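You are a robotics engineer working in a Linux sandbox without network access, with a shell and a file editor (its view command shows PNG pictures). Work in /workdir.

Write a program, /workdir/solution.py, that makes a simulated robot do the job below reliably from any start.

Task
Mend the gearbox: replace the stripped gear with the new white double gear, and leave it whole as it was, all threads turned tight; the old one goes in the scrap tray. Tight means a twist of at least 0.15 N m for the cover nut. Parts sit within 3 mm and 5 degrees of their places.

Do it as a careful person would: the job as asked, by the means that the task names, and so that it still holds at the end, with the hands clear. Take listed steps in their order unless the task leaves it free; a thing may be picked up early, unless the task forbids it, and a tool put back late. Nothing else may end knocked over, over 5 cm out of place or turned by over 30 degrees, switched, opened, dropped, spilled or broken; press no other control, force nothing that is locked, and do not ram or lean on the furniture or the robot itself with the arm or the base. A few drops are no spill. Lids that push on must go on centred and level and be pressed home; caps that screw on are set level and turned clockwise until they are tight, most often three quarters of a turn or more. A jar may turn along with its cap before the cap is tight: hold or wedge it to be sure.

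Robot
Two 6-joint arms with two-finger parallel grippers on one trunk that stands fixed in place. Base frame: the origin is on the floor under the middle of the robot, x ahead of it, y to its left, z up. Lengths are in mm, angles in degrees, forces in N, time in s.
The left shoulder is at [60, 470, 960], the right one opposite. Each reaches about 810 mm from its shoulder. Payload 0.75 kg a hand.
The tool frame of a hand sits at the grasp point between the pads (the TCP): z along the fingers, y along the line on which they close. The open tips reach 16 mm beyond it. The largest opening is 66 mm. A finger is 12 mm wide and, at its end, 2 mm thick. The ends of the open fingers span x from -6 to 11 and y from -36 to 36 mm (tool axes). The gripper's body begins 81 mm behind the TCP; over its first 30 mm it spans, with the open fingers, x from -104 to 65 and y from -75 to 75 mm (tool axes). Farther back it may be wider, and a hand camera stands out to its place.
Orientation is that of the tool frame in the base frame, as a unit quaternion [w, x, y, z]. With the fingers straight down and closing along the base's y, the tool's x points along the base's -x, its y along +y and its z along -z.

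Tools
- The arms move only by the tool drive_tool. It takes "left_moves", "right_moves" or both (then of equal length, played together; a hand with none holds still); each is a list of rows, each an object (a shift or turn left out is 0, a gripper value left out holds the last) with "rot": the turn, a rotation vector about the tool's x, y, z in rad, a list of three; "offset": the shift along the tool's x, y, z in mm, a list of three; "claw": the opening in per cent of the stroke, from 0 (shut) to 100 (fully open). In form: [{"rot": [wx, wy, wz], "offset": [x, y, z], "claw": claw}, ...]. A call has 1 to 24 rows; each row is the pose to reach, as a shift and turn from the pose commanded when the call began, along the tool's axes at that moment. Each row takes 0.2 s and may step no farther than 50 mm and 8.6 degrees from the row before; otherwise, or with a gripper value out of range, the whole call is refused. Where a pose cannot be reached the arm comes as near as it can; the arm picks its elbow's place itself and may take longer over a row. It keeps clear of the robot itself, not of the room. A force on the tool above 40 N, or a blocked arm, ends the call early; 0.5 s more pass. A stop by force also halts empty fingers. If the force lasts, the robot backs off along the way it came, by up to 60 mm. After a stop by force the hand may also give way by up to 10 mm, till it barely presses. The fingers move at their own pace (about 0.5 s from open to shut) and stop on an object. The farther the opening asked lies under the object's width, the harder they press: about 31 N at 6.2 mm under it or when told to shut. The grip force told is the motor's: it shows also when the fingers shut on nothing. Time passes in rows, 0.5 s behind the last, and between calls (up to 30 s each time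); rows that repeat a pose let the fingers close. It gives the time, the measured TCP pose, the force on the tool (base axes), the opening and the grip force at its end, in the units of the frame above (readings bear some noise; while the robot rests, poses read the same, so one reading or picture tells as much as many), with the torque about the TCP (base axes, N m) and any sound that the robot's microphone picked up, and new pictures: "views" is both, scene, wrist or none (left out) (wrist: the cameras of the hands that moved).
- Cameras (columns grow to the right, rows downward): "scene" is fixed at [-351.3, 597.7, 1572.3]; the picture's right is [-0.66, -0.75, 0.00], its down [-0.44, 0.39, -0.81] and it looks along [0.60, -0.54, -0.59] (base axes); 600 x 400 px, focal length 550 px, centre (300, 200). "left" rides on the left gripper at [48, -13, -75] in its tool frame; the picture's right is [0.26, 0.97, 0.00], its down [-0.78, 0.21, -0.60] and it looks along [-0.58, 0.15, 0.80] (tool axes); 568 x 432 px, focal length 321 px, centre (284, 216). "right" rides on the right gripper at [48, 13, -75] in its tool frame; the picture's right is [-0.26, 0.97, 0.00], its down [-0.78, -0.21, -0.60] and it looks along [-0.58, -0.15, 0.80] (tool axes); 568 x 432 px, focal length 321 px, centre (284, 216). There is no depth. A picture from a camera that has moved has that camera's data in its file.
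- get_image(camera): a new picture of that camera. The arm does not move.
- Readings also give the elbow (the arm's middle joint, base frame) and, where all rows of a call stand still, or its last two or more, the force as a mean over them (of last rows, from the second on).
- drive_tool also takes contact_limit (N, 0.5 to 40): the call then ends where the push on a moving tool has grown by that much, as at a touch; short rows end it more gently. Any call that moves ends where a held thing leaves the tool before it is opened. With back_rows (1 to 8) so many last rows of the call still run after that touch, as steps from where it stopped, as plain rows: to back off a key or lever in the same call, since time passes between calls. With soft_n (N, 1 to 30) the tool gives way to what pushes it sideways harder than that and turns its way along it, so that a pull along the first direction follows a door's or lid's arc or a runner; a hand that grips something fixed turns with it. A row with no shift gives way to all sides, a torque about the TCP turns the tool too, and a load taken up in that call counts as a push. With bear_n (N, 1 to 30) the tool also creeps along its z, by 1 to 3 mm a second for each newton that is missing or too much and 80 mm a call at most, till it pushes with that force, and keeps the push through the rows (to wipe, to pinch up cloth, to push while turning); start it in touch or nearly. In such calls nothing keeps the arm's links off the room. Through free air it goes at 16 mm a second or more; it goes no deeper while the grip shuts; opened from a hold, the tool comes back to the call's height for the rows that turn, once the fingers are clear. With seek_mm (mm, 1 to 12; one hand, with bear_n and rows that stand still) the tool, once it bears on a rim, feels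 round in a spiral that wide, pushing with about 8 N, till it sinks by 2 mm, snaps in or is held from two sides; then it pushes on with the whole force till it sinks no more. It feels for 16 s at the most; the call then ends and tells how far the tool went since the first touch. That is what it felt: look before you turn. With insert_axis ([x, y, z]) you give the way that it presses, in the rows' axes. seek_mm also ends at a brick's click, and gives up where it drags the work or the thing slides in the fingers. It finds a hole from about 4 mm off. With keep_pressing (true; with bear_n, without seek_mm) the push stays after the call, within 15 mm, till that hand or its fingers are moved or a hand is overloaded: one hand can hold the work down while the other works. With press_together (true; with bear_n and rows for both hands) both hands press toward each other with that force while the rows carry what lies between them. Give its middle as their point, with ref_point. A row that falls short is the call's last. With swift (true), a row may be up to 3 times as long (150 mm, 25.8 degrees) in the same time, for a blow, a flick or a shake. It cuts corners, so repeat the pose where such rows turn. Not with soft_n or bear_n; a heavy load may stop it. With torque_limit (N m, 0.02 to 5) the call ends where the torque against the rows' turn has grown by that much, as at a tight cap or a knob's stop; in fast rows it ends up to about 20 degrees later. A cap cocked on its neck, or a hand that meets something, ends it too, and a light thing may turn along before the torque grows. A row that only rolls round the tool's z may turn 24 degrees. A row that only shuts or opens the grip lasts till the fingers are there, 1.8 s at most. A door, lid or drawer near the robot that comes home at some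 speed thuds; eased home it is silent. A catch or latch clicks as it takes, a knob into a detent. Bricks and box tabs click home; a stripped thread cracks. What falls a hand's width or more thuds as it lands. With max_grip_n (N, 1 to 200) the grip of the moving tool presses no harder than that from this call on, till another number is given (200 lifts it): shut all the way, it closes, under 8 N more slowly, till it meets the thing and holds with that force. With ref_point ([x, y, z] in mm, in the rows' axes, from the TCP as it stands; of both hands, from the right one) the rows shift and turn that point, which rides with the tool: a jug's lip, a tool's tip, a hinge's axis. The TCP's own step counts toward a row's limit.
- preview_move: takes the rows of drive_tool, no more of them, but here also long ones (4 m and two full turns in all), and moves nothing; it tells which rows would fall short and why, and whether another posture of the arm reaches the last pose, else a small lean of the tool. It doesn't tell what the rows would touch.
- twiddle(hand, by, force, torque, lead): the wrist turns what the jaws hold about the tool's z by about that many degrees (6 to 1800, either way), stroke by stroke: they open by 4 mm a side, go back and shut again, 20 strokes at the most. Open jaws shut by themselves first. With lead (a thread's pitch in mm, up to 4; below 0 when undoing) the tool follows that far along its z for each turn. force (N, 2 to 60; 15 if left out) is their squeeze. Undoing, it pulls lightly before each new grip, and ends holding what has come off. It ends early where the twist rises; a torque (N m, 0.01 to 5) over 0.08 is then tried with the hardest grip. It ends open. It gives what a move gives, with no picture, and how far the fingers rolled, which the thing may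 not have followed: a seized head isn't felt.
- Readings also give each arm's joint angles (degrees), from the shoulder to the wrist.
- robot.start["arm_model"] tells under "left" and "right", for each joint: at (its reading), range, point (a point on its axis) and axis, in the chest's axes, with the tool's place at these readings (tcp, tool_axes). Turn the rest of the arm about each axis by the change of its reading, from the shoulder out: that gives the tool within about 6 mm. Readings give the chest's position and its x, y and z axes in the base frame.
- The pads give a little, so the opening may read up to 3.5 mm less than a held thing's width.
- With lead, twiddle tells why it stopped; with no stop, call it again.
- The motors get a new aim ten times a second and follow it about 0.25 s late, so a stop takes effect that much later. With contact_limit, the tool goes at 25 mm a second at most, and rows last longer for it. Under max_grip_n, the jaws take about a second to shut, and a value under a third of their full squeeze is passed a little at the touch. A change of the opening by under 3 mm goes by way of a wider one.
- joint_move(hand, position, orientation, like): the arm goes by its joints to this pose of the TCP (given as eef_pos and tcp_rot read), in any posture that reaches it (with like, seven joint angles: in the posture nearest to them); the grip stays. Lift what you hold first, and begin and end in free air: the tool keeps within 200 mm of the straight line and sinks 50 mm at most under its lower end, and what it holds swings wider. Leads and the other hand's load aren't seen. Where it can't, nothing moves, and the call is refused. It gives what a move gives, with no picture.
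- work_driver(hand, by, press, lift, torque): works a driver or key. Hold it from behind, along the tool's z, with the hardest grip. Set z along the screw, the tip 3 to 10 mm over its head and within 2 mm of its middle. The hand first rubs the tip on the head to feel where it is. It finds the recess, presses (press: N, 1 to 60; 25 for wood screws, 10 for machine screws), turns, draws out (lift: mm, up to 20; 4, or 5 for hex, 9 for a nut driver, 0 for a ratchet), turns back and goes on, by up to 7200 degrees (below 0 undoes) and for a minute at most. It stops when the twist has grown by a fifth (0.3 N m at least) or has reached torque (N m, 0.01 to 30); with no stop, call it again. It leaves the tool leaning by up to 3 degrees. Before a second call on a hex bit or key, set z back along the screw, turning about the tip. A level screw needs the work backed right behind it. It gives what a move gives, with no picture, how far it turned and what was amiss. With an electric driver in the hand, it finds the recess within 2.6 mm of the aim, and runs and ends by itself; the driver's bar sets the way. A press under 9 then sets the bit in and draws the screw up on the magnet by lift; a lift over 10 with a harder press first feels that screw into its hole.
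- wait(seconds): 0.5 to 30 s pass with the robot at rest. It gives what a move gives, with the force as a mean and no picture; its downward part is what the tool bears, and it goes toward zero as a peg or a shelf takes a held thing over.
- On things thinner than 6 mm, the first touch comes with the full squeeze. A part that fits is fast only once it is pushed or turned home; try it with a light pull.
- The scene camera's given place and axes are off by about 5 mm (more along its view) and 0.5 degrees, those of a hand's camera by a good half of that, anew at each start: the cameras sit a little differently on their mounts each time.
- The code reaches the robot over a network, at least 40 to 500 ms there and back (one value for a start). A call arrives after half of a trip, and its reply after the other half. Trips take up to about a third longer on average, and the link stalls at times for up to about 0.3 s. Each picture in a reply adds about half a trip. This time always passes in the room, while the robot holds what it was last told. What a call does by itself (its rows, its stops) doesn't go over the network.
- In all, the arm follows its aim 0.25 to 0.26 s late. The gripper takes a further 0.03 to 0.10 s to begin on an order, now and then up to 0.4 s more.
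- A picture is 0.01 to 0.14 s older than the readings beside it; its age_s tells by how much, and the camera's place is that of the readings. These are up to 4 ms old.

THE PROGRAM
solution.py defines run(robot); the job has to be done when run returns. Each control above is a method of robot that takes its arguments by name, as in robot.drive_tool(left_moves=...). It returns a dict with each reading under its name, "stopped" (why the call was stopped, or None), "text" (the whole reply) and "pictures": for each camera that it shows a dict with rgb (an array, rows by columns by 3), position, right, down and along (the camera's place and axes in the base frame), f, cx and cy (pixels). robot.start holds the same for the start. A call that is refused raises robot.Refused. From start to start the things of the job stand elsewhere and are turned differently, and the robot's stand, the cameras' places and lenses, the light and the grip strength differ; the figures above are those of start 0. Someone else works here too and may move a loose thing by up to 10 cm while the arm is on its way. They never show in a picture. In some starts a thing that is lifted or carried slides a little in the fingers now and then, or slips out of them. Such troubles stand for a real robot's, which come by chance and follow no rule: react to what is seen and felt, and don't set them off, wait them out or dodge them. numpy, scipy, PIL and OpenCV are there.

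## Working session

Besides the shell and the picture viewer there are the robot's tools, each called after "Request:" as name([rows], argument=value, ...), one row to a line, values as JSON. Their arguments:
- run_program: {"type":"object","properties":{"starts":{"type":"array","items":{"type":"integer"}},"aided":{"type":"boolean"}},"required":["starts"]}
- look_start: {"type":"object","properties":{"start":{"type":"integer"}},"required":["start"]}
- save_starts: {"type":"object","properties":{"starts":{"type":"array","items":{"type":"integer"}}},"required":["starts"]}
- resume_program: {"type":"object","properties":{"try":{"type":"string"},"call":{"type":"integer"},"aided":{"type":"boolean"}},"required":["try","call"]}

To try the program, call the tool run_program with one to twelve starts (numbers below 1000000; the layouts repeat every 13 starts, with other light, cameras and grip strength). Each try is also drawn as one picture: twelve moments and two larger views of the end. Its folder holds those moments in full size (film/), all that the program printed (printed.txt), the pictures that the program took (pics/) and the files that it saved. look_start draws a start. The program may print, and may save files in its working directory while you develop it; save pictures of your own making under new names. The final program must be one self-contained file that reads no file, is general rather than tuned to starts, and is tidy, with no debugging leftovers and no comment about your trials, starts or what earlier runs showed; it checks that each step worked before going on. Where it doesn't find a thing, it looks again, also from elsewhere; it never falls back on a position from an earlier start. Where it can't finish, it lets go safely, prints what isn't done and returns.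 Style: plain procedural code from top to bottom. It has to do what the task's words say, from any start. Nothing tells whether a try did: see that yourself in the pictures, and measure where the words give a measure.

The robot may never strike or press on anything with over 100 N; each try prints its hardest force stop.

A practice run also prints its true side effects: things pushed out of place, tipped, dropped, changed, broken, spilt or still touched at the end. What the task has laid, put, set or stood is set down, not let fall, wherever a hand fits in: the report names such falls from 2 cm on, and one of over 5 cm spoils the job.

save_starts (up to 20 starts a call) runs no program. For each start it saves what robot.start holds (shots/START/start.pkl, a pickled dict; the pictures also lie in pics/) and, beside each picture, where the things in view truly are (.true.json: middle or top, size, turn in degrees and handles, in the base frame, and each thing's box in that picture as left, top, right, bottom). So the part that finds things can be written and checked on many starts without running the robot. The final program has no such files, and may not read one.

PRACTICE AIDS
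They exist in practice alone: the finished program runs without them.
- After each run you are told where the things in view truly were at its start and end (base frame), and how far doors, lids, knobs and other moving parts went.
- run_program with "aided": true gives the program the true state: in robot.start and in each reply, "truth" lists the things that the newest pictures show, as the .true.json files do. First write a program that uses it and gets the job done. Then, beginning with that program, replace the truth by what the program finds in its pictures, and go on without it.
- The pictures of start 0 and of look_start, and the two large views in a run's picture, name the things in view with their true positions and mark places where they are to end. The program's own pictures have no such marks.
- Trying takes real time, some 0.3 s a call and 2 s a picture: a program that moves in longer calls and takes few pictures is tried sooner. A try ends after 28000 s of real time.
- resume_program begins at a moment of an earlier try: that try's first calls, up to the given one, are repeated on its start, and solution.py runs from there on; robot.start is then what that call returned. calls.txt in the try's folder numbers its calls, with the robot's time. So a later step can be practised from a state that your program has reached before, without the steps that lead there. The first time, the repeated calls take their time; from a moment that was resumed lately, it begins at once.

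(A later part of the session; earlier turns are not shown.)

```bash
cd /workdir; cat > dev/tr.sh <<'EOF'
#!/bin/sh
# tr.sh run from to : compact trace
sed -n "$2,$3p" /workdir/runs/$1/trace.txt | sed -e 's/  */ /g' -e 's/\[ /[/g' -e 's/ \]/]/g' -e "s/ (the readings are from after the stop)//" -e "s/the commanded pose is now the measured one//" -e "s/'//g" | cut -c1-${4:-230}
EOF
chmod +x dev/tr.sh; grep -n -e '=====' -e '!!!!!' runs/013_start1/trace.txt | cut -c1-200; dev/tr.sh 013_start1 1 50
```

```text
14:===== remove left nut
51:===== remove right nut
79:!!!!! Once more: the fingers missed the right nut []
108:===== remove cover
128:===== remove blue gear
147:===== scrap stripped gear
167:===== refit white gear
198:===== refit blue gear
210:!!!!! Once more: the gearbox has moved []
231:!!!!! Once more: the gearbox was not where it had been []
251:===== refit cover
279:===== refit right nut
390:===== refit left nut
445:===== slide_back
 1 t=1 r survey<run [281.1 -198.9 1035.4] off [1.1 1.1 -4.6] F [4.0, 5.7, 1.7] -0.03 w 65.9 0.0 roll 64.6 
 3 t=3 r survey<run [278. -201.6 1041.] off [-2. -1.6 1.] F [-5.5, -4.9, -3.0] -0.04 w 65.9 0.0 roll 50.9 
 5 t=5 r travel<retire [270.8 -397.3 1003.9] off [0.9 2. 3.8] F [2.8, 1.7, 2.5] 0.01 w 65.9 0.1 roll 18.5 
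 6 t=6 l survey<run [280. 199. 1037.1] off [0. -1. -2.9] F [3.3, -5.4, 1.9] -0.03 w 65.9 0.0 roll -64.2 
 8 t=8 l survey<run [278.1 202.3 1041.9] off [-1.9 2.3 1.9] F [-3.3, 4.2, -3.0] 0.05 w 65.9 0.1 roll -51.2 
 10 t=10 l travel<retire [272.9 399.4 1002.3] off [2.8 -0.3 2.2] F [2.7, -1.6, 1.9] 0.01 w 65.9 0.1 roll -17.7 
 #11 gearbox [339.3 20.7 765.] -68.5 lean [1.2 -1.1] rise -1.5 [gearb 0.37, gearb 0.23, gearb 0.25] T(338 27 769 y-68 t0) 
 #11 gearbox [331.6 24.8 765.] -69.1 lean [0.9 -0.8] rise -1.6 [] T(338 27 769 y-68 t0) 
 #11 gearbox [342.2 27. 765.] -68.0 [] T(338 27 769 y-68 t0) 
 #11 white gear [353. -159.4 724.2] -4.1 [white 0.26, white 0.30, white 0.20] T(353 -154 737 y-25 t0) 
 #11 white gear [360. -152.1 720.] -2.5 [] T(353 -154 737 y-25 t0) 
 #11 tray [400. 236. 713.2] -83.6 [tray 0.92, tray 0.90, tray 0.94] T(402 241 734 y-83 t0) 
 #11 tray [413.5 245.2 720.] -84.5 [] T(402 241 734 y-83 t0) 
===== remove left nut
 12 t=16 l travel<come_down [312.9 96.4 891.1] off [1.6 -0.4 8.3] F [0.1, -1.7, 2.3] 0.0 w 36.0 0.1 roll 12.3 
 #13 gearbox [335.3 26.3 765.] -68.6 lean [1.1 -1.1] rise -1.5 [gearb 0.85] T(338 27 769 y-68 t0) 
 14 t=18 l lower<come_down [309.2 94.5 853.6] off [2.9 -2.1 6.9] F [1.5, -0.6, 2.7] 0.0 w 36.0 0.0 roll 13.8 
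 #15 gearbox [335.3 26.2 765.] -68.4 lean [1.2 -1.1] rise -1.4 [gearb 0.83] T(338 27 769 y-68 t0) 
 16 t=19 l lower<come_down [308.2 95.7 830.6] off [3.3 -2.3 7.5] F [0.0, -0.9, 2.7] -0.02 w 36.0 0.1 roll 14.0 
 #17 gearbox [335.5 26.1 765.] -68.4 lean [1.2 -1.] rise -1.4 [gearb 0.80] T(338 27 769 y-68 t0) 
 18 t=20 l relax<surround_nut [308. 96.1 830.2] off [-0.5 0.9 -2.4] F [0.8, -2.1, 0.1] 0.06 w 36.0 0.2 roll 14.0 
 19 t=22 l unscrew<take_off [309.1 96.7 830.3] off [0.6 1.5 -2.3] F [0.7, -0.9, -0.8] 0.01 w 33.0 0.0 roll 164.1 
 20 t=26 l unscrew<take_off [308.5 96.4 831.1] off [-0. 1.2 -1.5] F [0.5, -1.3, 1.1] 0.0 w 21.0 24.8 roll -164.2 
 21 t=30 l unscrew<take_off [308.5 96.3 831.2] off [-0. 1.1 -1.4] F [1.1, -1.1, 0.6] 0.02 w 33.0 0.0 roll 163.3 
 22 t=34 l unscrew<take_off [308.4 96.1 831.6] off [-0.1 0.9 -1.] F [-0.7, 0.1, 0.1] 0.0 w 20.9 24.3 roll -165.1 
 23 t=38 l unscrew<take_off [308.5 95.8 831.8] off [-0. 0.6 -0.8] F [-1.5, 1.4, 0.3] 0.03 w 32.9 0.1 roll 163.4 
 24 t=41 l unscrew<take_off [308.6 95.7 832.1] off [0.1 0.5 -0.5] F [0.6, -2.0, 1.9] -0.04 w 20.4 24.6 roll -164.8 
 25 t=46 l unscrew<take_off [308.5 95.8 832.4] off [-0. 0.6 -0.2] F [-0.3, 1.1, 0.5] -0.03 w 33.5 0.1 roll 163.1 
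 26 t=50 l unscrew<take_off [308.5 95.9 832.9] off [-0. 0.7 0.3] F [0.3, 0.8, 3.1] -0.01 w 20.4 25.3 roll -165.1 
 27 t=53 l unscrew<take_off [308.9 95.8 832.6] off [0.4 0.6 -0.] F [-1.9, 0.3, -0.2] 0.01 w 33.5 0.0 roll 163.4 
 28 t=57 l unscrew<take_off [308.4 96.2 833.] off [-0.1 1. 0.4] F [-1.3, 2.4, 0.0] 0.0 w 20.4 25.0 roll -165.2 
 29 t=61 l unscrew<take_off [308.4 95.4 832.6] off [-0.1 0.2 -0.] F [0.9, -2.0, 1.1] -0.02 w 33.5 0.1 roll 163.7 
 30 t=65 l unscrew<take_off [308.4 95.9 833.3] off [-0.1 0.7 0.7] F [-0.7, 1.7, 3.1] -0.04 w 20.4 24.6 roll -164.8 
 31 t=69 l unscrew<take_off [308.7 95.5 833.1] off [0.2 0.3 0.5] F [-0.6, 0.0, 0.2] -0.03 w 33.5 0.1 roll 163.5 
 32 t=72 l unscrew<take_off [308.6 96.1 833.3] off [0.1 0.9 0.7] F [-0.5, -0.2, 2.3] -0.02 w 20.4 24.7 roll -164.8 
 33 t=76 l unscrew<take_off [309.3 95.7 833.1] off [0.8 0.5 0.5] F [1.4, -2.2, 1.0] 0.03 w 33.5 0.1 roll 163.1 
 34 t=80 l unscrew<take_off [307.9 95.8 832.8] off [-0.6 0.6 0.2] F [0.3, -0.8, -0.6] -0.04 w 20.4 24.3 roll -165.5 
 35 t=82 l unscrew<take_off [309. 96.1 832.7] off [0.5 0.9 0.1] F [-0.2, 1.5, -0.6] -0.01 w 33.5 0.1 roll -1.4 
 36 t=83 l set_claw<close_on [308.9 96. 832.8] off [0.4 0.8 0.2] F [-1.1, 2.3, -0.5] 0.03 w 20.9 25.3 roll -0.7 
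 37 t=85 l lift<take_off [308.4 97.2 860.] off [-2.6 4.3 -14.4] F [-0.1, 0.2, -3.7] 0.03 w 20.9 25.1 roll -0.7 
 #38 gearbox [334.9 26.5 765.] -68.7 lean [1.1 -0.9] rise -2.1 grip [2.4 0.1 17.3] rel [-1.7 0.7 32.5] tilt [-0.3 0.1] yaw 14.4 [left 0.81, gearb 0.89] T(337 27 769 y-68 t0) H(308 99 850 y31 t0) H(365 -44 817 y-68 t0)
 39 t=88 l travel<park [292.3 227.7 778.5] off [4.3 -2.9 8.7] F [0.6, -1.1, 2.2] -0.02 w 20.9 24.8 roll 2.8 
 41 t=90 l lower<touch_down [292.1 227.2 749.8] off [5.1 -4. 7.1] F [1.4, -1.0, 3.0] 0.01 w 20.9 25.0 roll 2.4 
 42 t=90 l touch_down<park [291. 227.9 738.3] off [4.8 -4.4 6.1] F [1.0, -1.1, 3.0] -0.02 w 20.9 24.7 roll 2.4 
 43 t=92 l touch_down<park [289.3 228.9 735.1] off [6.5 -6.9 9.9] F [0.0, -1.2, 16.6] -0.01 w 20.9 24.8 roll 3.3 
 44 t=92 l relax<let_go [289.4 229. 735.1] off [-0.8 1.1 -2.] F [0.4, -1.0, 0.8] 0.02 w 20.9 25.2 roll 2.9 
 45 t=94 l set_claw<let_go [289.5 228.9 735.2] off [-0.7 1. -1.9] F [-0.9, 0.8, -1.3] -0.04 w 35.8 0.1 roll 3.3 
 46 t=96 l lift<let_go [294.9 222.8 786.7] off [-1.1 0.7 -6.8] F [2.5, -3.2, -4.6] -0.04 w 35.8 0.1 roll 2.8 
 #47 left nut [288.1 230.4 718.6] -46.2 [left 0.82, left 0.82] T(288 231 727 y39 t0) T(365 -44 817 y-68 t0) 
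 truth frame 337 27 769 y-68 t0; inion 320 68 772 y-68 t0; gear 353 -154 737 y-25 t0; gear 349 -3 789 y-68 t0; cover 337 27 806 y-68 t0; r nut 288 231 727 y39 t0; r nut 365 -44 817 y-68 t0; gear 336 33 783 y-68 t0; tray 402 241 73
```

View /workdir/runs/013_start1/film.png

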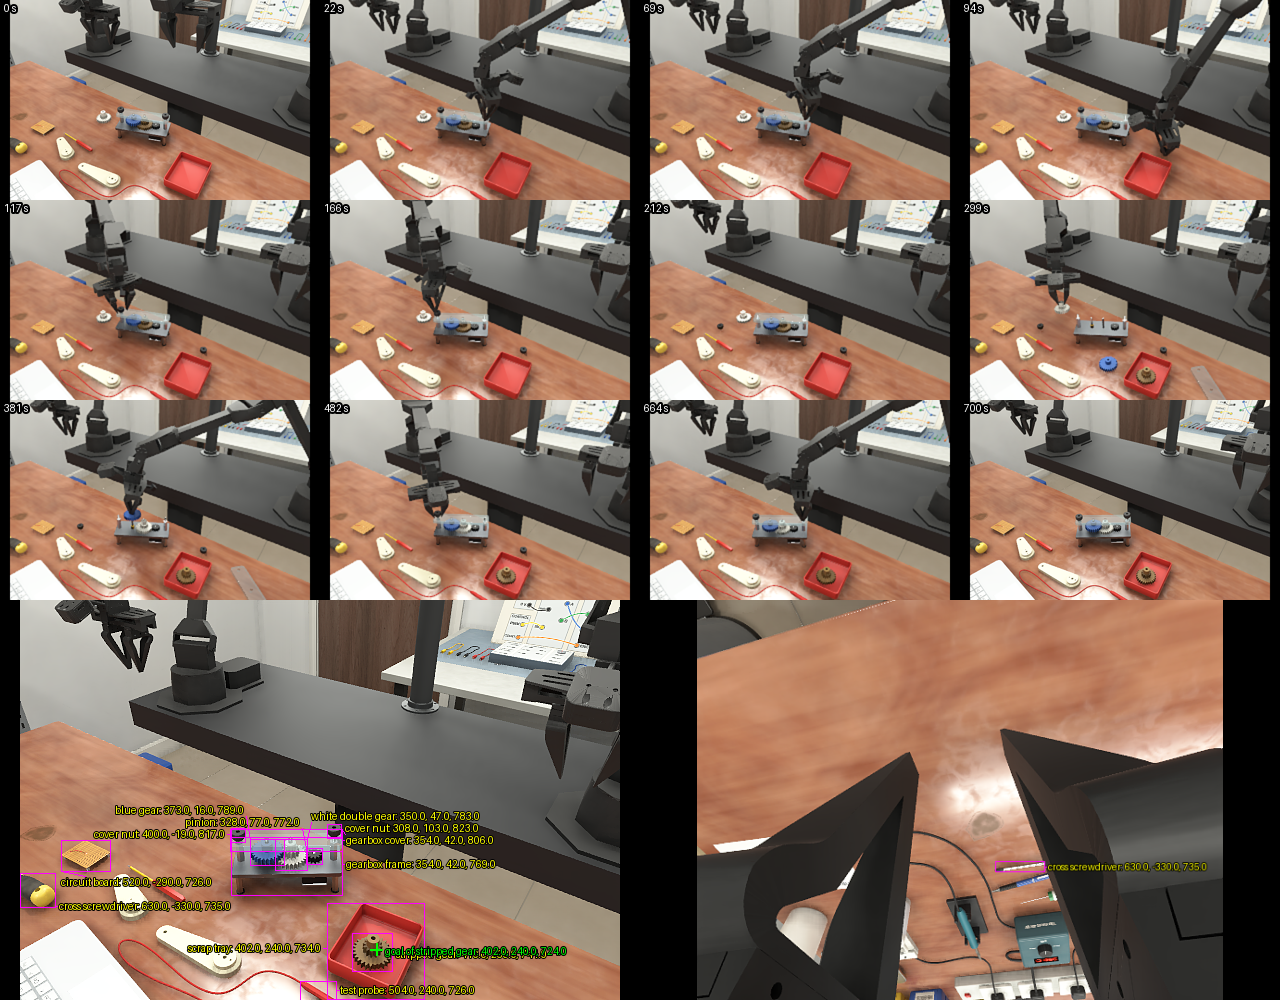

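```bash
cd /workdir; dev/tr.sh 013_start1 56 82 200;  dev/tr.sh 013_start1 167 278 260
```

```text
 #52 gearbox [339. 21.2 765.] -68.5 lean [1.5 -1.2] rise 1.7 [gearb 0.73] T(337 27 769 y-68 t0) 
 53 t=106 r lower<come_down [365.8 -46.9 830.9] off [-0.1 3.9 8.1] F [0.8, 2.7, 2.6] -0.03 w 36.0 0.0 roll -57.8 
 #54 gearbox [338.6 21.1 765.] -68.6 lean [1.1 -0.5] rise 1.7 [gearb 0.29, gearb 0.31, gearb 0.35] T(337 27 769 y-68 t0) 
 55 t=108 r lower<come_down [367.5 -49.2 831.2] off [1.4 3.4 9.2] F [1.4, 3.2, 2.3] -0.01 w 36.0 0.1 roll -57.3 
 #56 gearbox [338.2 21. 765.] -68.4 lean [0.6 0.6] rise 1.9 [gearb 0.32, gearb 0.40, gearb 0.13] T(337 27 769 y-68 t0) 
 57 t=111 r lower<come_down [367.6 -50.1 828.8] off [3.2 2. 8.] F [1.4, 2.9, 2.1] -0.01 w 36.0 0.0 roll -57.1 
 #58 gearbox [338.7 21.3 765.] -68.5 lean [1.3 -1.1] rise 2.0 [gearb 0.73] T(337 27 769 y-68 t0) 
 59 t=113 r lower<come_down [366.3 -47.7 830.5] off [3.3 2.9 8.5] F [1.5, 2.3, 1.9] 0.03 w 36.0 0.0 roll -57.3 
 #60 gearbox [338.3 20.9 765.] -68.5 lean [0.8 0.3] rise 1.6 [gearb 0.31, gearb 0.35, gearb 0.31] T(337 27 769 y-68 t0) 
 61 t=114 r relax<surround_nut [366.1 -47.8 829.4] off [-0.5 -0.5 -2.7] F [-3.4, -4.8, -1.0] -0.01 w 36.0 0.0 roll -57.3 
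 62 t=117 r unscrew<take_off [367.1 -47.3 830.3] off [0.5 -0. -1.8] F [-0.5, -0.7, 1.1] 0.03 w 33.0 0.0 roll 164.3 
 63 t=121 r unscrew<take_off [369.4 -48.3 830.9] off [2.8 -1. -1.2] F [-1.8, -2.4, 0.8] 0.02 w 20.4 25.2 roll -164.0 
 64 t=125 r unscrew<take_off [368. -47.4 831.4] off [1.4 -0.1 -0.7] F [0.9, 1.7, 0.6] -0.01 w 33.5 0.1 roll 163.5 
 65 t=129 r unscrew<take_off [370.8 -48.5 832.] off [4.2 -1.2 -0.1] F [-1.2, -2.1, -0.2] -0.03 w 20.4 24.9 roll -165.4 
 66 t=132 r unscrew<take_off [368. -46.3 831.9] off [1.4 1. -0.2] F [2.9, 2.3, 0.5] 0.0 w 33.5 0.0 roll 164.3 
 67 t=136 r unscrew<take_off [370.5 -49. 832.2] off [3.9 -1.7 0.1] F [2.4, 0.7, 0.0] 0.01 w 20.4 24.7 roll -164.9 
 68 t=141 r unscrew<take_off [367.7 -47.4 832.] off [1.1 -0.1 -0.1] F [2.9, 2.1, 0.3] 0.02 w 33.5 0.1 roll 164.1 
 69 t=144 r unscrew<take_off [370.7 -49.2 832.4] off [4.1 -1.9 0.3] F [3.2, 1.0, 2.7] -0.02 w 20.4 25.0 roll -164.8 
 70 t=149 r unscrew<take_off [368.1 -47. 832.2] off [1.5 0.3 0.1] F [4.0, 4.8, 1.3] 0.03 w 33.5 0.0 roll 164.1 
 71 t=152 r unscrew<take_off [370.5 -49.9 832.3] off [3.9 -2.6 0.2] F [-1.1, -4.0, -0.4] 0.02 w 20.4 24.8 roll -165.2 
 72 t=157 r unscrew<take_off [367.6 -46.6 832.1] off [1. 0.7 -0.] F [-0.7, -0.1, 0.6] 0.0 w 33.5 0.0 roll 164.2 
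 73 t=160 r unscrew<take_off [367.7 -47.7 834.9] off [0. 0. 0.] F [2.3, 3.1, -0.8] -0.02 w 0.0 17.7 roll -17.1 stopped in row 11 (right hand): the held thing left the tool 
 74 t=161 r set_claw<check_grip [365.1 -48.3 835.] off [-2.6 -0.6 0.1] F [-4.6, -3.6, -1.5] 0.0 w 35.7 0.2 roll -16.7 
!!!!! Once more: the fingers missed the right nut []
 75 t=163 r travel<come_down [364. -52.1 878.8] off [1.5 -0.4 0.9] F [3.6, 6.0, 1.7] -0.06 w 36.0 0.1 roll -56.6 
 #76 gearbox [352.9 24.7 765.] -58.1 lean [1.6 -1.] rise 0.9 [gearb 0.33, gearb 0.31, gearb 0.18] T(351 30 769 y-58 t0) 
 77 t=165 r travel<come_down [391.1 -38. 895.4] off [0.1 0.6 9.8] F [1.7, 2.8, 3.2] -0.01 w 36.0 0.0 roll -69.5 
===== refit white gear
158 t=283 l travel<retire [270.3 399.6 997.2] off [-1.3 -1.3 0.7] F [5.1, -1.5, 1.9] 0.01 w 36.8 0.0 roll -16.7 
159 t=286 r travel<come_down [365.1 -152.5 823.8] off [1.7 1.4 11.] F [2.0, 1.3, 1.8] -0.06 w 35.8 0.0 roll 2.0 
 #160 white gear [350. -161.4 720.8] -4.2 [white 0.14, white 0.19, white 0.18] T(353 -154 737 y-25 t0) 
161 t=289 r travel<come_down [350.9 -161.2 818.4] off [2.1 1.1 12.9] F [2.1, 1.4, 2.6] -0.03 w 35.8 0.0 roll 1.5 
 #162 white gear [350. -161.6 720.2] -4.3 [white 0.85] T(353 -154 737 y-25 t0) 
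163 t=290 r lower<come_down [352.2 -159.4 783.5] off [3.1 2.1 10.5] F [1.4, 1.7, 1.8] -0.01 w 35.8 0.0 roll 1.9 
 #164 white gear [351.5 -161.6 719.6] -4.3 [white 0.85] T(353 -154 737 y-25 t0) 
165 t=291 r lower<come_down [351.8 -160.1 759.7] off [1.6 1.6 9.8] F [0.0, -0.4, 1.7] -0.04 w 35.8 0.2 roll 1.9 
 #166 white gear [352.9 -161.2 719.1] -4.2 [white 0.86] T(353 -154 737 y-25 t0) 
167 t=293 r lower<come_down [352.5 -160.5 759.2] off [-0.6 0.5 9.2] F [-0.8, -1.9, 3.1] 0.01 w 35.8 0.1 roll 1.6 
 #168 white gear [352.8 -161.4 719.2] -4.2 [white 0.85] T(353 -154 737 y-25 t0) 
169 t=295 r lower<come_down [355.2 -159.4 759.] off [-0. 0.5 8.2] F [-0.7, -1.7, 2.9] -0.03 w 35.8 0.1 roll 2.2 
 #170 white gear [352.9 -161.3 718.9] -4.2 [white 0.86] T(353 -154 737 y-25 t0) 
171 t=296 r set_claw<close_on [355.5 -159.3 758.5] off [0.3 0.6 7.7] F [-3.2, -2.8, 1.8] 0.02 w 17.1 24.6 roll 2.3 
172 t=299 r lift<pick_up [356. -159.3 802.1] off [-4.1 -4.8 -9.5] F [0.0, 0.5, -3.9] -0.01 w 17.1 24.8 roll 2.9 
174 t=302 r travel<come_down [350.8 35.7 885.] off [4.2 -0.6 9.8] F [2.1, 3.3, 2.3] -0.04 w 17.1 25.0 roll 0.9 
 #175 gearbox [353.4 24.7 765.] -58.4 lean [1.3 -0.8] rise 2.8 grip [4.7 0.3 39.1] rel [-3. 3.2 83.] tilt [1.6 -0.9] yaw 123.3 [white 0.86, white 0.86, gearb 0.78] T(351 31 769 y-58 t0) H(348 40 864 y-11 t2)
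176 t=303 r lower<come_down [348.8 34.6 866.8] off [2.1 2.5 10.3] F [1.1, 3.5, 3.1] -0.01 w 17.1 24.9 roll 0.4 
 #177 gearbox [353.4 24.7 765.] -58.4 lean [1.3 -0.9] rise 2.3 grip [4.7 0.3 39.3] rel [-3.5 0.3 61.1] tilt [0.5 -0.3] yaw 123.6 [white 0.90, gearb 0.76] T(351 31 769 y-58 t0) H(346 39 844 y-11 t1)
178 t=304 r lower<come_down [351.2 30.8 851.3] off [2.5 1.8 10.] F [0.7, 3.4, 1.9] -0.02 w 17.1 25.0 roll 0.4 
 #179 gearbox [353.4 24.5 765.] -58.4 lean [1.3 -0.9] rise 2.4 grip [4.6 0.3 39.3] rel [0.6 0.1 46.3] tilt [0.1 -0.1] yaw 123.1 [white 0.88, gearb 0.76] T(351 31 769 y-58 t0) H(348 35 829 y-11 t0)
180 t=324 r press_on<put_on [350.8 31.1 817.] off [2.1 2.1 -24.4] F [-2.1, -14.4, 5.1] 0.04 w 16.9 25.0 roll 1.2 [the right tool went since the first touch: [-0.5, 0.1, -0.5]]
 #181 gearbox [353.1 24.3 765.] -58.4 lean [1.2 -0.6] rise 2.4 grip [4.1 0.3 38.9] rel [-0.2 0.3 12.4] tilt [0.3 0.5] yaw 120.2 [white 0.87, gearb 0.89] T(351 31 769 y-58 t0) H(347 36 795 y-14 t1)
182 t=329 r press_on<put_on [351.2 32. 805.7] off [2.5 3. -35.7] F [2.4, -7.9, 9.8] -0.06 w 16.9 25.3 roll 1.9 
 #183 gearbox [353.3 24.4 765.] -58.5 lean [1.1 -0.4] rise 1.9 grip [4.9 0.4 38.7] rel [-0.1 0.1 0.8] tilt [0.4 0.2] yaw 115.7 [white 0.80, gearb 0.89] T(351 31 769 y-58 t0) H(348 36 784 y-19 t0)
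184 t=330 r relax<let_go [353.4 36.8 805.] off [0. 0. 0.] F [-1.4, -2.1, 2.8] -0.03 w 16.9 25.1 roll 2.7 stopped in row 1 (right hand): the force on the tool passed its limit at 40 N [stops so far: 1, the hardest at 40 N]
185 t=331 r set_claw<let_go [354.2 36.6 805.3] off [0.8 -0.2 0.3] F [2.2, 2.8, 0.9] 0.0 w 36.0 0.0 roll 2.7 [stops so far: 1, the hardest at 40 N]
186 t=333 r lift<let_go [353.4 35.4 842.7] off [-2.5 -4.1 -20.7] F [-1.5, -2.1, -4.0] -0.02 w 36.0 0.0 roll 2.5 [stops so far: 1, the hardest at 40 N]
 #187 gearbox [355.2 29.4 765.] -59.1 lean [1.2 -0.7] rise 2.5 [gearb 0.76] T(353 36 769 y-59 t0) 
 truth frame 353 36 769 y-59 t0; inion 330 73 772 y-50 t0; gear 350 41 783 y-21 t0; gear 433 121 732 y-43 t0; cover 348 406 724 y48 t0; r nut 288 231 727 y39 t0; r nut 439 -184 727 y154 t0; gear 410 239 741 y-37 t0; tray 402 240 734 y-83 t0
===== refit blue gear
188 t=338 r travel<retire [267. -402.5 990.] off [-0.4 -1.4 -0.1] F [3.5, 1.4, 2.4] -0.03 w 36.0 0.0 roll 16.9 [stops so far: 1, the hardest at 40 N]
189 t=341 l travel<come_down [432.9 116. 807.9] off [-2.4 -3.8 4.3] F [0.5, -1.9, 1.7] 0.01 w 36.8 0.0 roll 0.1 [stops so far: 1, the hardest at 40 N]
 #190 blue gear [431.6 120.3 719.6] -36.5 [blue 0.87] T(433 121 732 y-43 t0) 
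191 t=343 l lower<come_down [432.3 117. 774.] off [-3.9 -5. 4.3] F [0.4, -1.1, 1.7] 0.0 w 36.8 0.1 roll 1.0 [stops so far: 1, the hardest at 40 N]
 #192 blue gear [431.7 120.6 719.2] -36.4 [blue 0.87] T(433 121 732 y-43 t0) 
193 t=344 l lower<come_down [433.9 119.9 747.9] off [-3.9 -3.7 3.5] F [0.7, -0.9, 2.5] 0.01 w 36.8 0.1 roll 1.9 [stops so far: 1, the hardest at 40 N]
 #194 blue gear [432.1 120.8 718.9] -36.4 [blue 0.90] T(433 121 732 y-43 t0) 
195 t=345 l set_claw<close_on [434. 120.2 747.2] off [-3.8 -3.4 2.8] F [-0.3, -1.0, 5.7] 0.01 w 16.8 25.1 roll 2.0 [stops so far: 1, the hardest at 40 N]
196 t=347 l lift<pick_up [428. 120.1 778.3] off [-10.3 3.9 -22.] F [0.0, 0.7, -3.9] 0.02 w 16.8 25.2 roll 2.2 [stops so far: 1, the hardest at 40 N]
198 t=350 l travel<come_down [373.6 2.7 874.] off [-2.9 -1.3 4.9] F [2.2, -1.0, 2.3] -0.01 w 16.8 24.7 roll 0.9 [stops so far: 1, the hardest at 40 N]
 #199 gearbox [384. -26.2 765.] -60.1 lean [-0.1 0.1] rise -1.2 grip [1.4 0.2 28.7] rel [-63.9 4.6 69.5] tilt [-1.4 -0.7] yaw -2.8 [gearb 0.87, gearb 0.73, gearb 0.88] T(353 36 769 y-59 t0) H(373 4 857 y-55 t0)
!!!!! Once more: the gearbox has moved []
200 t=353 l travel<park [450.1 67.4 788.3] off [-4.2 -2.5 4.6] F [2.1, -2.1, 1.2] 0.01 w 16.8 25.0 roll 0.4 [stops so far: 1, the hardest at 40 N]
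202 t=354 l lower<touch_down [451.2 67.5 762.4] off [-4.3 -3.5 4.3] F [0.8, -1.6, 1.9] -0.05 w 16.8 25.6 roll 0.4 [stops so far: 1, the hardest at 40 N]
203 t=356 l touch_down<park [451.6 68.4 750.3] off [-4. -3.7 4.] F [1.7, -0.9, 1.4] -0.03 w 16.8 24.8 roll -0.1 [stops so far: 1, the hardest at 40 N]
204 t=356 l touch_down<park [451.5 68.9 748.1] off [-2.2 -5.1 8.8] F [-1.5, 1.2, 7.7] 0.01 w 16.8 25.4 roll -0.2 [stops so far: 1, the hardest at 40 N]
205 t=357 l relax<let_go [451.6 69. 747.7] off [-0.4 0.6 -2.4] F [9.2, -6.8, 5.8] 0.03 w 16.9 25.2 roll -0.2 [stops so far: 1, the hardest at 40 N]
206 t=359 l set_claw<let_go [451.9 69.4 748.] off [-0.1 1. -2.1] F [-3.7, 3.8, -0.1] -0.03 w 35.8 0.1 roll -0.2 [stops so far: 1, the hardest at 40 N]
207 t=361 l lift<let_go [447.2 68.4 782.8] off [-8.3 2.7 -23.3] F [6.2, -5.4, -4.3] 0.01 w 35.8 0.1 roll -0.3 [stops so far: 1, the hardest at 40 N]
 #208 blue gear [448.4 69.1 720.1] -51.9 [blue 0.89, blue 0.87] T(451 71 732 y-44 t0) 
209 t=363 l travel<come_down [440.5 78.4 801.6] off [-3.2 -3.5 1.3] F [1.0, -1.9, 2.1] 0.04 w 35.8 0.1 roll -1.1 [stops so far: 1, the hardest at 40 N]
 #210 blue gear [449.4 69.6 719.8] -51.7 [blue 0.85] T(451 71 732 y-44 t0) 
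211 t=364 l lower<come_down [441. 77. 774.2] off [-7.6 -0.2 0.3] F [-5.5, 4.6, 2.4] 0.01 w 35.8 0.0 roll -0.5 [stops so far: 1, the hardest at 40 N]
 #212 blue gear [450. 70.2 719.5] -51.6 [blue 0.84] T(451 71 732 y-44 t0) 
213 t=365 l lower<come_down [451.1 70. 750.4] off [-6.8 -0.1 0.] F [-5.5, 5.8, 2.0] -0.03 w 35.8 0.1 roll 0.5 [stops so far: 1, the hardest at 40 N]
 #214 blue gear [450.9 70.1 719.5] -51.5 [blue 0.87] T(451 71 732 y-44 t0) 
215 t=367 l set_claw<close_on [452.4 69.5 750.3] off [-5.5 -0.6 -0.1] F [-1.9, 3.3, 1.5] -0.02 w 16.8 24.7 roll 0.5 [stops so far: 1, the hardest at 40 N]
216 t=369 l lift<pick_up [447.6 69.3 780.6] off [-8.5 3.6 -22.8] F [2.6, -3.1, -3.4] 0.01 w 16.8 24.7 roll 0.6 [stops so far: 1, the hardest at 40 N]
218 t=372 l travel<come_down [403.3 -55.7 878.] off [-4. -0.4 3.1] F [1.4, -2.1, 2.3] 0.0 w 16.8 25.0 roll -0.2 [stops so far: 1, the hardest at 40 N]
220 t=374 l lift<expect [397.5 -55.1 901.5] off [-6.5 1.6 -24.5] F [-2.2, 3.1, -2.5] 0.02 w 16.8 24.8 roll -0.2 [stops so far: 1, the hardest at 40 N]
221 t=376 l travel<search [340.7 38.5 989.8] off [-3.2 -3.3 -16.6] F [5.9, -9.5, 0.8] -0.01 w 16.8 25.3 roll -0.1 [stops so far: 1, the hardest at 40 N]
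 #222 gearbox [349.8 35.9 765.] -60.0 lean [1. -0.8] rise -2.4 grip [8.6 0.2 29.8] rel [-43.7 -5.8 181.4] tilt [1.1 6.9] yaw -2.7 [gearb 0.61, gearb 0.47, gearb 0.90] T(353 36 769 y-59 t0) H(340 41 971 y-55 t7)
!!!!! Once more: the gearbox was not where it had been []
223 t=378 l travel<come_down [364.6 8.4 895.] off [-4.9 -1.9 3.4] F [-0.3, -1.7, 2.0] 0.02 w 16.8 25.4 roll 1.1 [stops so far: 1, the hardest at 40 N]
 #224 gearbox [351.2 35.6 765.] -59.1 lean [0.7 -0.5] rise -2.2 grip [8.4 0.2 30.] rel [-1.3 -2.6 87.5] tilt [-0.4 -3.2] yaw -3.3 [blue 0.83, gearb 0.85] T(353 36 769 y-59 t0) H(364 8 877 y-55 t3)
225 t=380 l lower<come_down [365.3 9.4 853.8] off [-7.8 0.5 -0.9] F [-5.6, 7.3, -0.7] 0.0 w 16.8 24.8 roll 1.0 [stops so far: 1, the hardest at 40 N]
 #226 gearbox [351.6 35.8 765.] -59.1 lean [0.9 -0.6] rise -2.0 grip [8.3 0.3 30.] rel [-4. -1.6 46.3] tilt [0.2 0.7] yaw -3.3 [blue 0.82, gearb 0.85] T(353 36 769 y-59 t0) H(365 10 836 y-55 t1)
227 t=381 l lower<come_down [367.7 7.3 845.1] off [-8.7 0.7 1.1] F [-4.0, 4.2, 0.1] 0.06 w 16.8 25.1 roll 0.6 [stops so far: 1, the hardest at 40 N]
 #228 gearbox [352.5 36. 765.] -59.2 lean [0.9 -0.8] rise -1.8 grip [8.4 0.2 30.] rel [-1. -1.4 37.6] tilt [0.2 0.3] yaw -2.7 [blue 0.83, gearb 0.87] T(353 36 769 y-59 t0) H(367 8 827 y-55 t1)
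229 t=383 l lower<come_down [372.5 4.2 846.6] off [-5.6 -2.4 4.6] F [0.1, -2.0, 2.5] 0.02 w 16.8 24.9 roll 1.2 [stops so far: 1, the hardest at 40 N]
 #230 gearbox [352.1 35.7 765.] -59.2 lean [0.5 -0.8] rise -1.7 grip [8.4 0.3 29.9] rel [4.9 1.5 39.] tilt [-0. -1.4] yaw -2.7 [blue 0.82, gearb 0.80] T(353 36 769 y-59 t0) H(372 5 828 y-55 t0)
231 t=385 l lower<come_down [370.1 7.8 841.8] off [-4.6 -1.6 3.4] F [1.2, -1.1, 2.9] 0.02 w 16.8 25.1 roll 1.2 [stops so far: 1, the hardest at 40 N]
 #232 gearbox [352.3 35.9 765.] -59.5 lean [0.9 -0.6] rise -1.5 grip [8.4 0.2 29.9] rel [-0.4 1.1 34.4] tilt [-0.3 0.6] yaw -2.5 [blue 0.82, gearb 0.85] T(353 36 769 y-59 t0) H(369 9 823 y-55 t1)
233 t=395 l press_on<put_on [370.9 6.4 815.2] off [0. 0. 0.] F [-2.5, 3.4, 2.5] -0.02 w 16.8 24.3 roll 1.2 stopped in row 3 (left hand): it sank and bears again, or is held from two sides [the left tool went since the first touch: [0.2, -0.3, -2.2], stops so f
 #234 gearbox [352.5 35.7 765.] -59.1 lean [0.3 -1.] rise -1.6 grip [8.7 0.2 27.8] rel [0.5 0.8 9.4] tilt [-0.2 1.5] yaw -3.0 [blue 0.78, gearb 0.83] T(353 36 769 y-59 t0) H(370 8 799 y-55 t3)
235 t=400 l press_on<put_on [372.1 4.8 805.6] off [1.2 -1.6 -9.5] F [-3.2, 4.7, 6.1] 0.0 w 16.8 25.0 roll 1.5 [stops so far: 1, the hardest at 40 N]
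 #236 gearbox [352.4 35.9 765.] -58.9 lean [1. -0.5] rise -1.9 grip [10.4 0. 26.4] rel [0.7 0.5 0.6] tilt [-0.5 0.4] yaw -7.6 [blue 0.68, gearb 0.83] T(353 36 769 y-59 t0) H(370 8 789 y-59 t0)
237 t=401 l relax<let_go [372.3 4.4 805.3] off [-0.1 0.1 -2.] F [-8.6, 11.3, 12.4] 0.01 w 16.8 24.9 roll 1.4 [stops so far: 1, the hardest at 40 N]
238 t=404 l set_claw<let_go [372.6 4.3 805.7] off [0.2 -0. -1.6] F [0.1, -0.7, -0.4] 0.02 w 36.8 0.0 roll 1.4 [stops so far: 1, the hardest at 40 N]
239 t=406 l lift<let_go [370.6 5.5 829.3] off [-3.8 4. -34.5] F [-0.9, 0.1, -3.9] -0.02 w 36.8 0.0 roll 1.4 [stops so far: 1, the hardest at 40 N]
 #240 gearbox [352.5 36. 765.] -59.1 lean [1.1 -0.6] rise -2.2 [gearb 0.77] T(353 36 769 y-59 t0) 
 truth frame 353 36 769 y-59 t0; inion 330 73 772 y-112 t0; gear 350 41 783 y7 t0; gear 370 8 789 y-60 t0; cover 348 406 724 y48 t0; r nut 288 231 727 y39 t0; r nut 439 -184 727 y154 t0; gear 410 239 741 y-37 t0; tray 402 240 734 y-83 t0
===== refit cover
241 t=410 l travel<come_down [363.2 408.2 776.2] off [5.7 -4. -10.5] F [1.1, 0.4, 2.3] -0.02 w 65.8 0.0 roll -55.5 [stops so far: 1, the hardest at 40 N]
 #242 cover [349.9 408.2 716.4] 48.3 [cover 0.93] T(348 406 724 y48 t0) 
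243 t=412 l lower<come_down [352.2 409.9 757.1] off [6. -4.5 -12.3] F [2.1, 0.3, 2.4] -0.01 w 65.8 0.0 roll -56.0 [stops so far: 1, the hardest at 40 N]
 #244 cover [349.8 408.2 716.9] 48.4 [cover 0.93] T(348 406 724 y48 t0) 
245 t=413 l lower<come_down [347.4 409.9 734.4] off [1.6 -5.1 -12.2] F [-3.5, 0.4, 5.8] -0.04 w 65.7 0.1 roll -56.6 [stops so far: 1, the hardest at 40 N]
 #246 cover [349.7 408.3 716.9] 48.4 [cover 0.92] T(348 406 724 y48 t0) 
247 t=415 l lower<come_down [350.3 410.5 734.9] off [0.2 -5.1 -11.8] F [-2.6, 0.8, 3.5] 0.0 w 65.8 0.0 roll -57.6 [stops so far: 1, the hardest at 40 N]
 #248 cover [349.8 408.4 716.9] 48.4 [cover 0.90] T(348 406 724 y48 t0) 
249 t=417 l set_claw<close_on [350.9 410.1 734.1] off [0.8 -5.5 -12.6] F [-2.9, 0.5, 5.5] 0.01 w 42.8 25.0 roll -57.6 [stops so far: 1, the hardest at 40 N]
250 t=419 l lift<pick_up [359.3 403.9 763.8] off [-2.3 -4. -23.6] F [2.5, 0.6, -6.2] 0.02 w 42.8 24.7 roll -55.7 [stops so far: 1, the hardest at 40 N]
252 t=423 l travel<come_down [354.6 35.8 876.1] off [0.9 -2.5 -7.8] F [1.3, -1.1, 2.1] 0.05 w 42.8 25.0 roll 3.4 [stops so far: 1, the hardest at 40 N]
 #253 gearbox [350.8 35.4 765.] -59.4 lean [1.3 -1.1] rise -1.4 grip [3. 0.2 17.1] rel [-1.6 3.9 58.3] tilt [0.7 0.] yaw 0.3 [cover 0.85, cover 0.80, gearb 0.71] T(353 36 769 y-59 t0) H(354 39 864 y-58 t1)
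254 t=425 l lower<come_down [353.7 33.3 855.5] off [2.4 -1.7 -7.5] F [0.6, -1.7, 1.8] 0.0 w 42.8 25.3 roll 3.7 [stops so far: 1, the hardest at 40 N]
 #255 gearbox [350.9 35.6 765.] -59.4 lean [1.3 -1.] rise -1.6 grip [3. 0.2 17.2] rel [0.2 1.6 36.7] tilt [0.2 0.1] yaw -0.0 [cover 0.82, gearb 0.67] T(353 36 769 y-59 t0) H(353 36 842 y-59 t1)
256 t=426 l lower<come_down [352.5 31.3 840.6] off [2.6 -3.1 -6.9] F [1.2, -2.0, 2.5] 0.03 w 42.8 24.9 roll 3.7 [stops so far: 1, the hardest at 40 N]
 #257 gearbox [350.9 35.4 765.] -59.4 lean [1.3 -1.] rise -1.6 grip [3.1 0.1 17.1] rel [1.1 -0.5 22.] tilt [-0.3 0.2] yaw 0.2 [cover 0.86, gearb 0.59] T(353 36 769 y-59 t0) H(352 34 828 y-59 t1)
258 t=428 l lower<come_down [351.4 32.9 840.] off [1.7 -2.7 -7.] F [1.3, -1.3, 1.0] 0.03 w 42.8 25.4 roll 4.2 [stops so far: 1, the hardest at 40 N]
 #259 gearbox [350.9 35.5 765.] -59.4 lean [1.3 -1.] rise -1.7 grip [2.9 0.2 17.2] rel [-0.5 -0.7 21.2] tilt [-0.1 -0.1] yaw -0.3 [cover 0.83, gearb 0.60] T(353 36 769 y-59 t0) H(351 36 827 y-59 t0)
260 t=432 l press_on<put_on [352.8 31.8 826.8] off [0. 0. 0.] F [-1.7, 3.4, -0.4] 0.0 w 42.8 25.1 roll 4.3 stopped in row 3 (left hand): it sank and bears again, or is held from two sides [the left tool went since the first touch: [1.0, -0.6, -7.4], stops so f
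 #261 gearbox [351.2 35.2 765.] -59.1 lean [1.5 -1.] rise -1.2 grip [2.6 0.2 16.9] rel [1.2 -0.1 8.9] tilt [0.4 -5.3] yaw -0.7 [gearb 0.54, gearb 0.33, gearb 0.31] T(353 36 769 y-59 t0) H(352 35 815 y-59 t6)
262 t=436 l press_on<put_on [354.1 31.7 818.5] off [1.3 -0.1 -8.8] F [-1.9, 4.3, 10.3] 0.03 w 42.8 25.3 roll 4.6 [stops so far: 1, the hardest at 40 N]
 #263 gearbox [351.5 35.3 765.] -59.0 lean [1.5 -1.1] rise -1.2 grip [3.1 0.2 16.9] rel [1.4 0.8 0.1] tilt [0.4 0.2] yaw -0.7 [cover 0.48, cover 0.81, gearb 0.57] T(353 36 769 y-59 t0) H(353 35 806 y-59 t1)
264 t=437 l relax<let_go [354.6 31.5 818.] off [0.2 0.2 -2.5] F [-3.8, 8.2, 20.6] 0.01 w 43.0 24.7 roll 4.5 [stops so far: 1, the hardest at 40 N]
265 t=440 l set_claw<let_go [354.4 31.7 818.2] off [0. 0.4 -2.3] F [-0.8, 2.0, -0.6] 0.0 w 65.9 0.0 roll 4.5 [stops so far: 1, the hardest at 40 N]
266 t=442 l lift<let_go [353.2 33.6 838.8] off [-2.9 4.5 -37.5] F [0.4, 0.9, -4.2] 0.02 w 65.9 0.0 roll 4.5 [stops so far: 1, the hardest at 40 N]
 #267 gearbox [351.7 35.4 765.] -59.6 lean [1.4 -1.] rise -1.9 [gearb 0.68, gearb 0.40, gearb 0.55] T(353 35 769 y-59 t0) 
 truth frame 353 35 769 y-59 t0; inion 330 73 772 y-112 t0; gear 350 41 783 y7 t0; gear 370 8 789 y-60 t0; cover 353 35 806 y-59 t0; r nut 288 231 727 y39 t0; r nut 439 -184 727 y154 t0; gear 410 239 741 y-37 t0; tray 402 240 734 y-83 t0
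```

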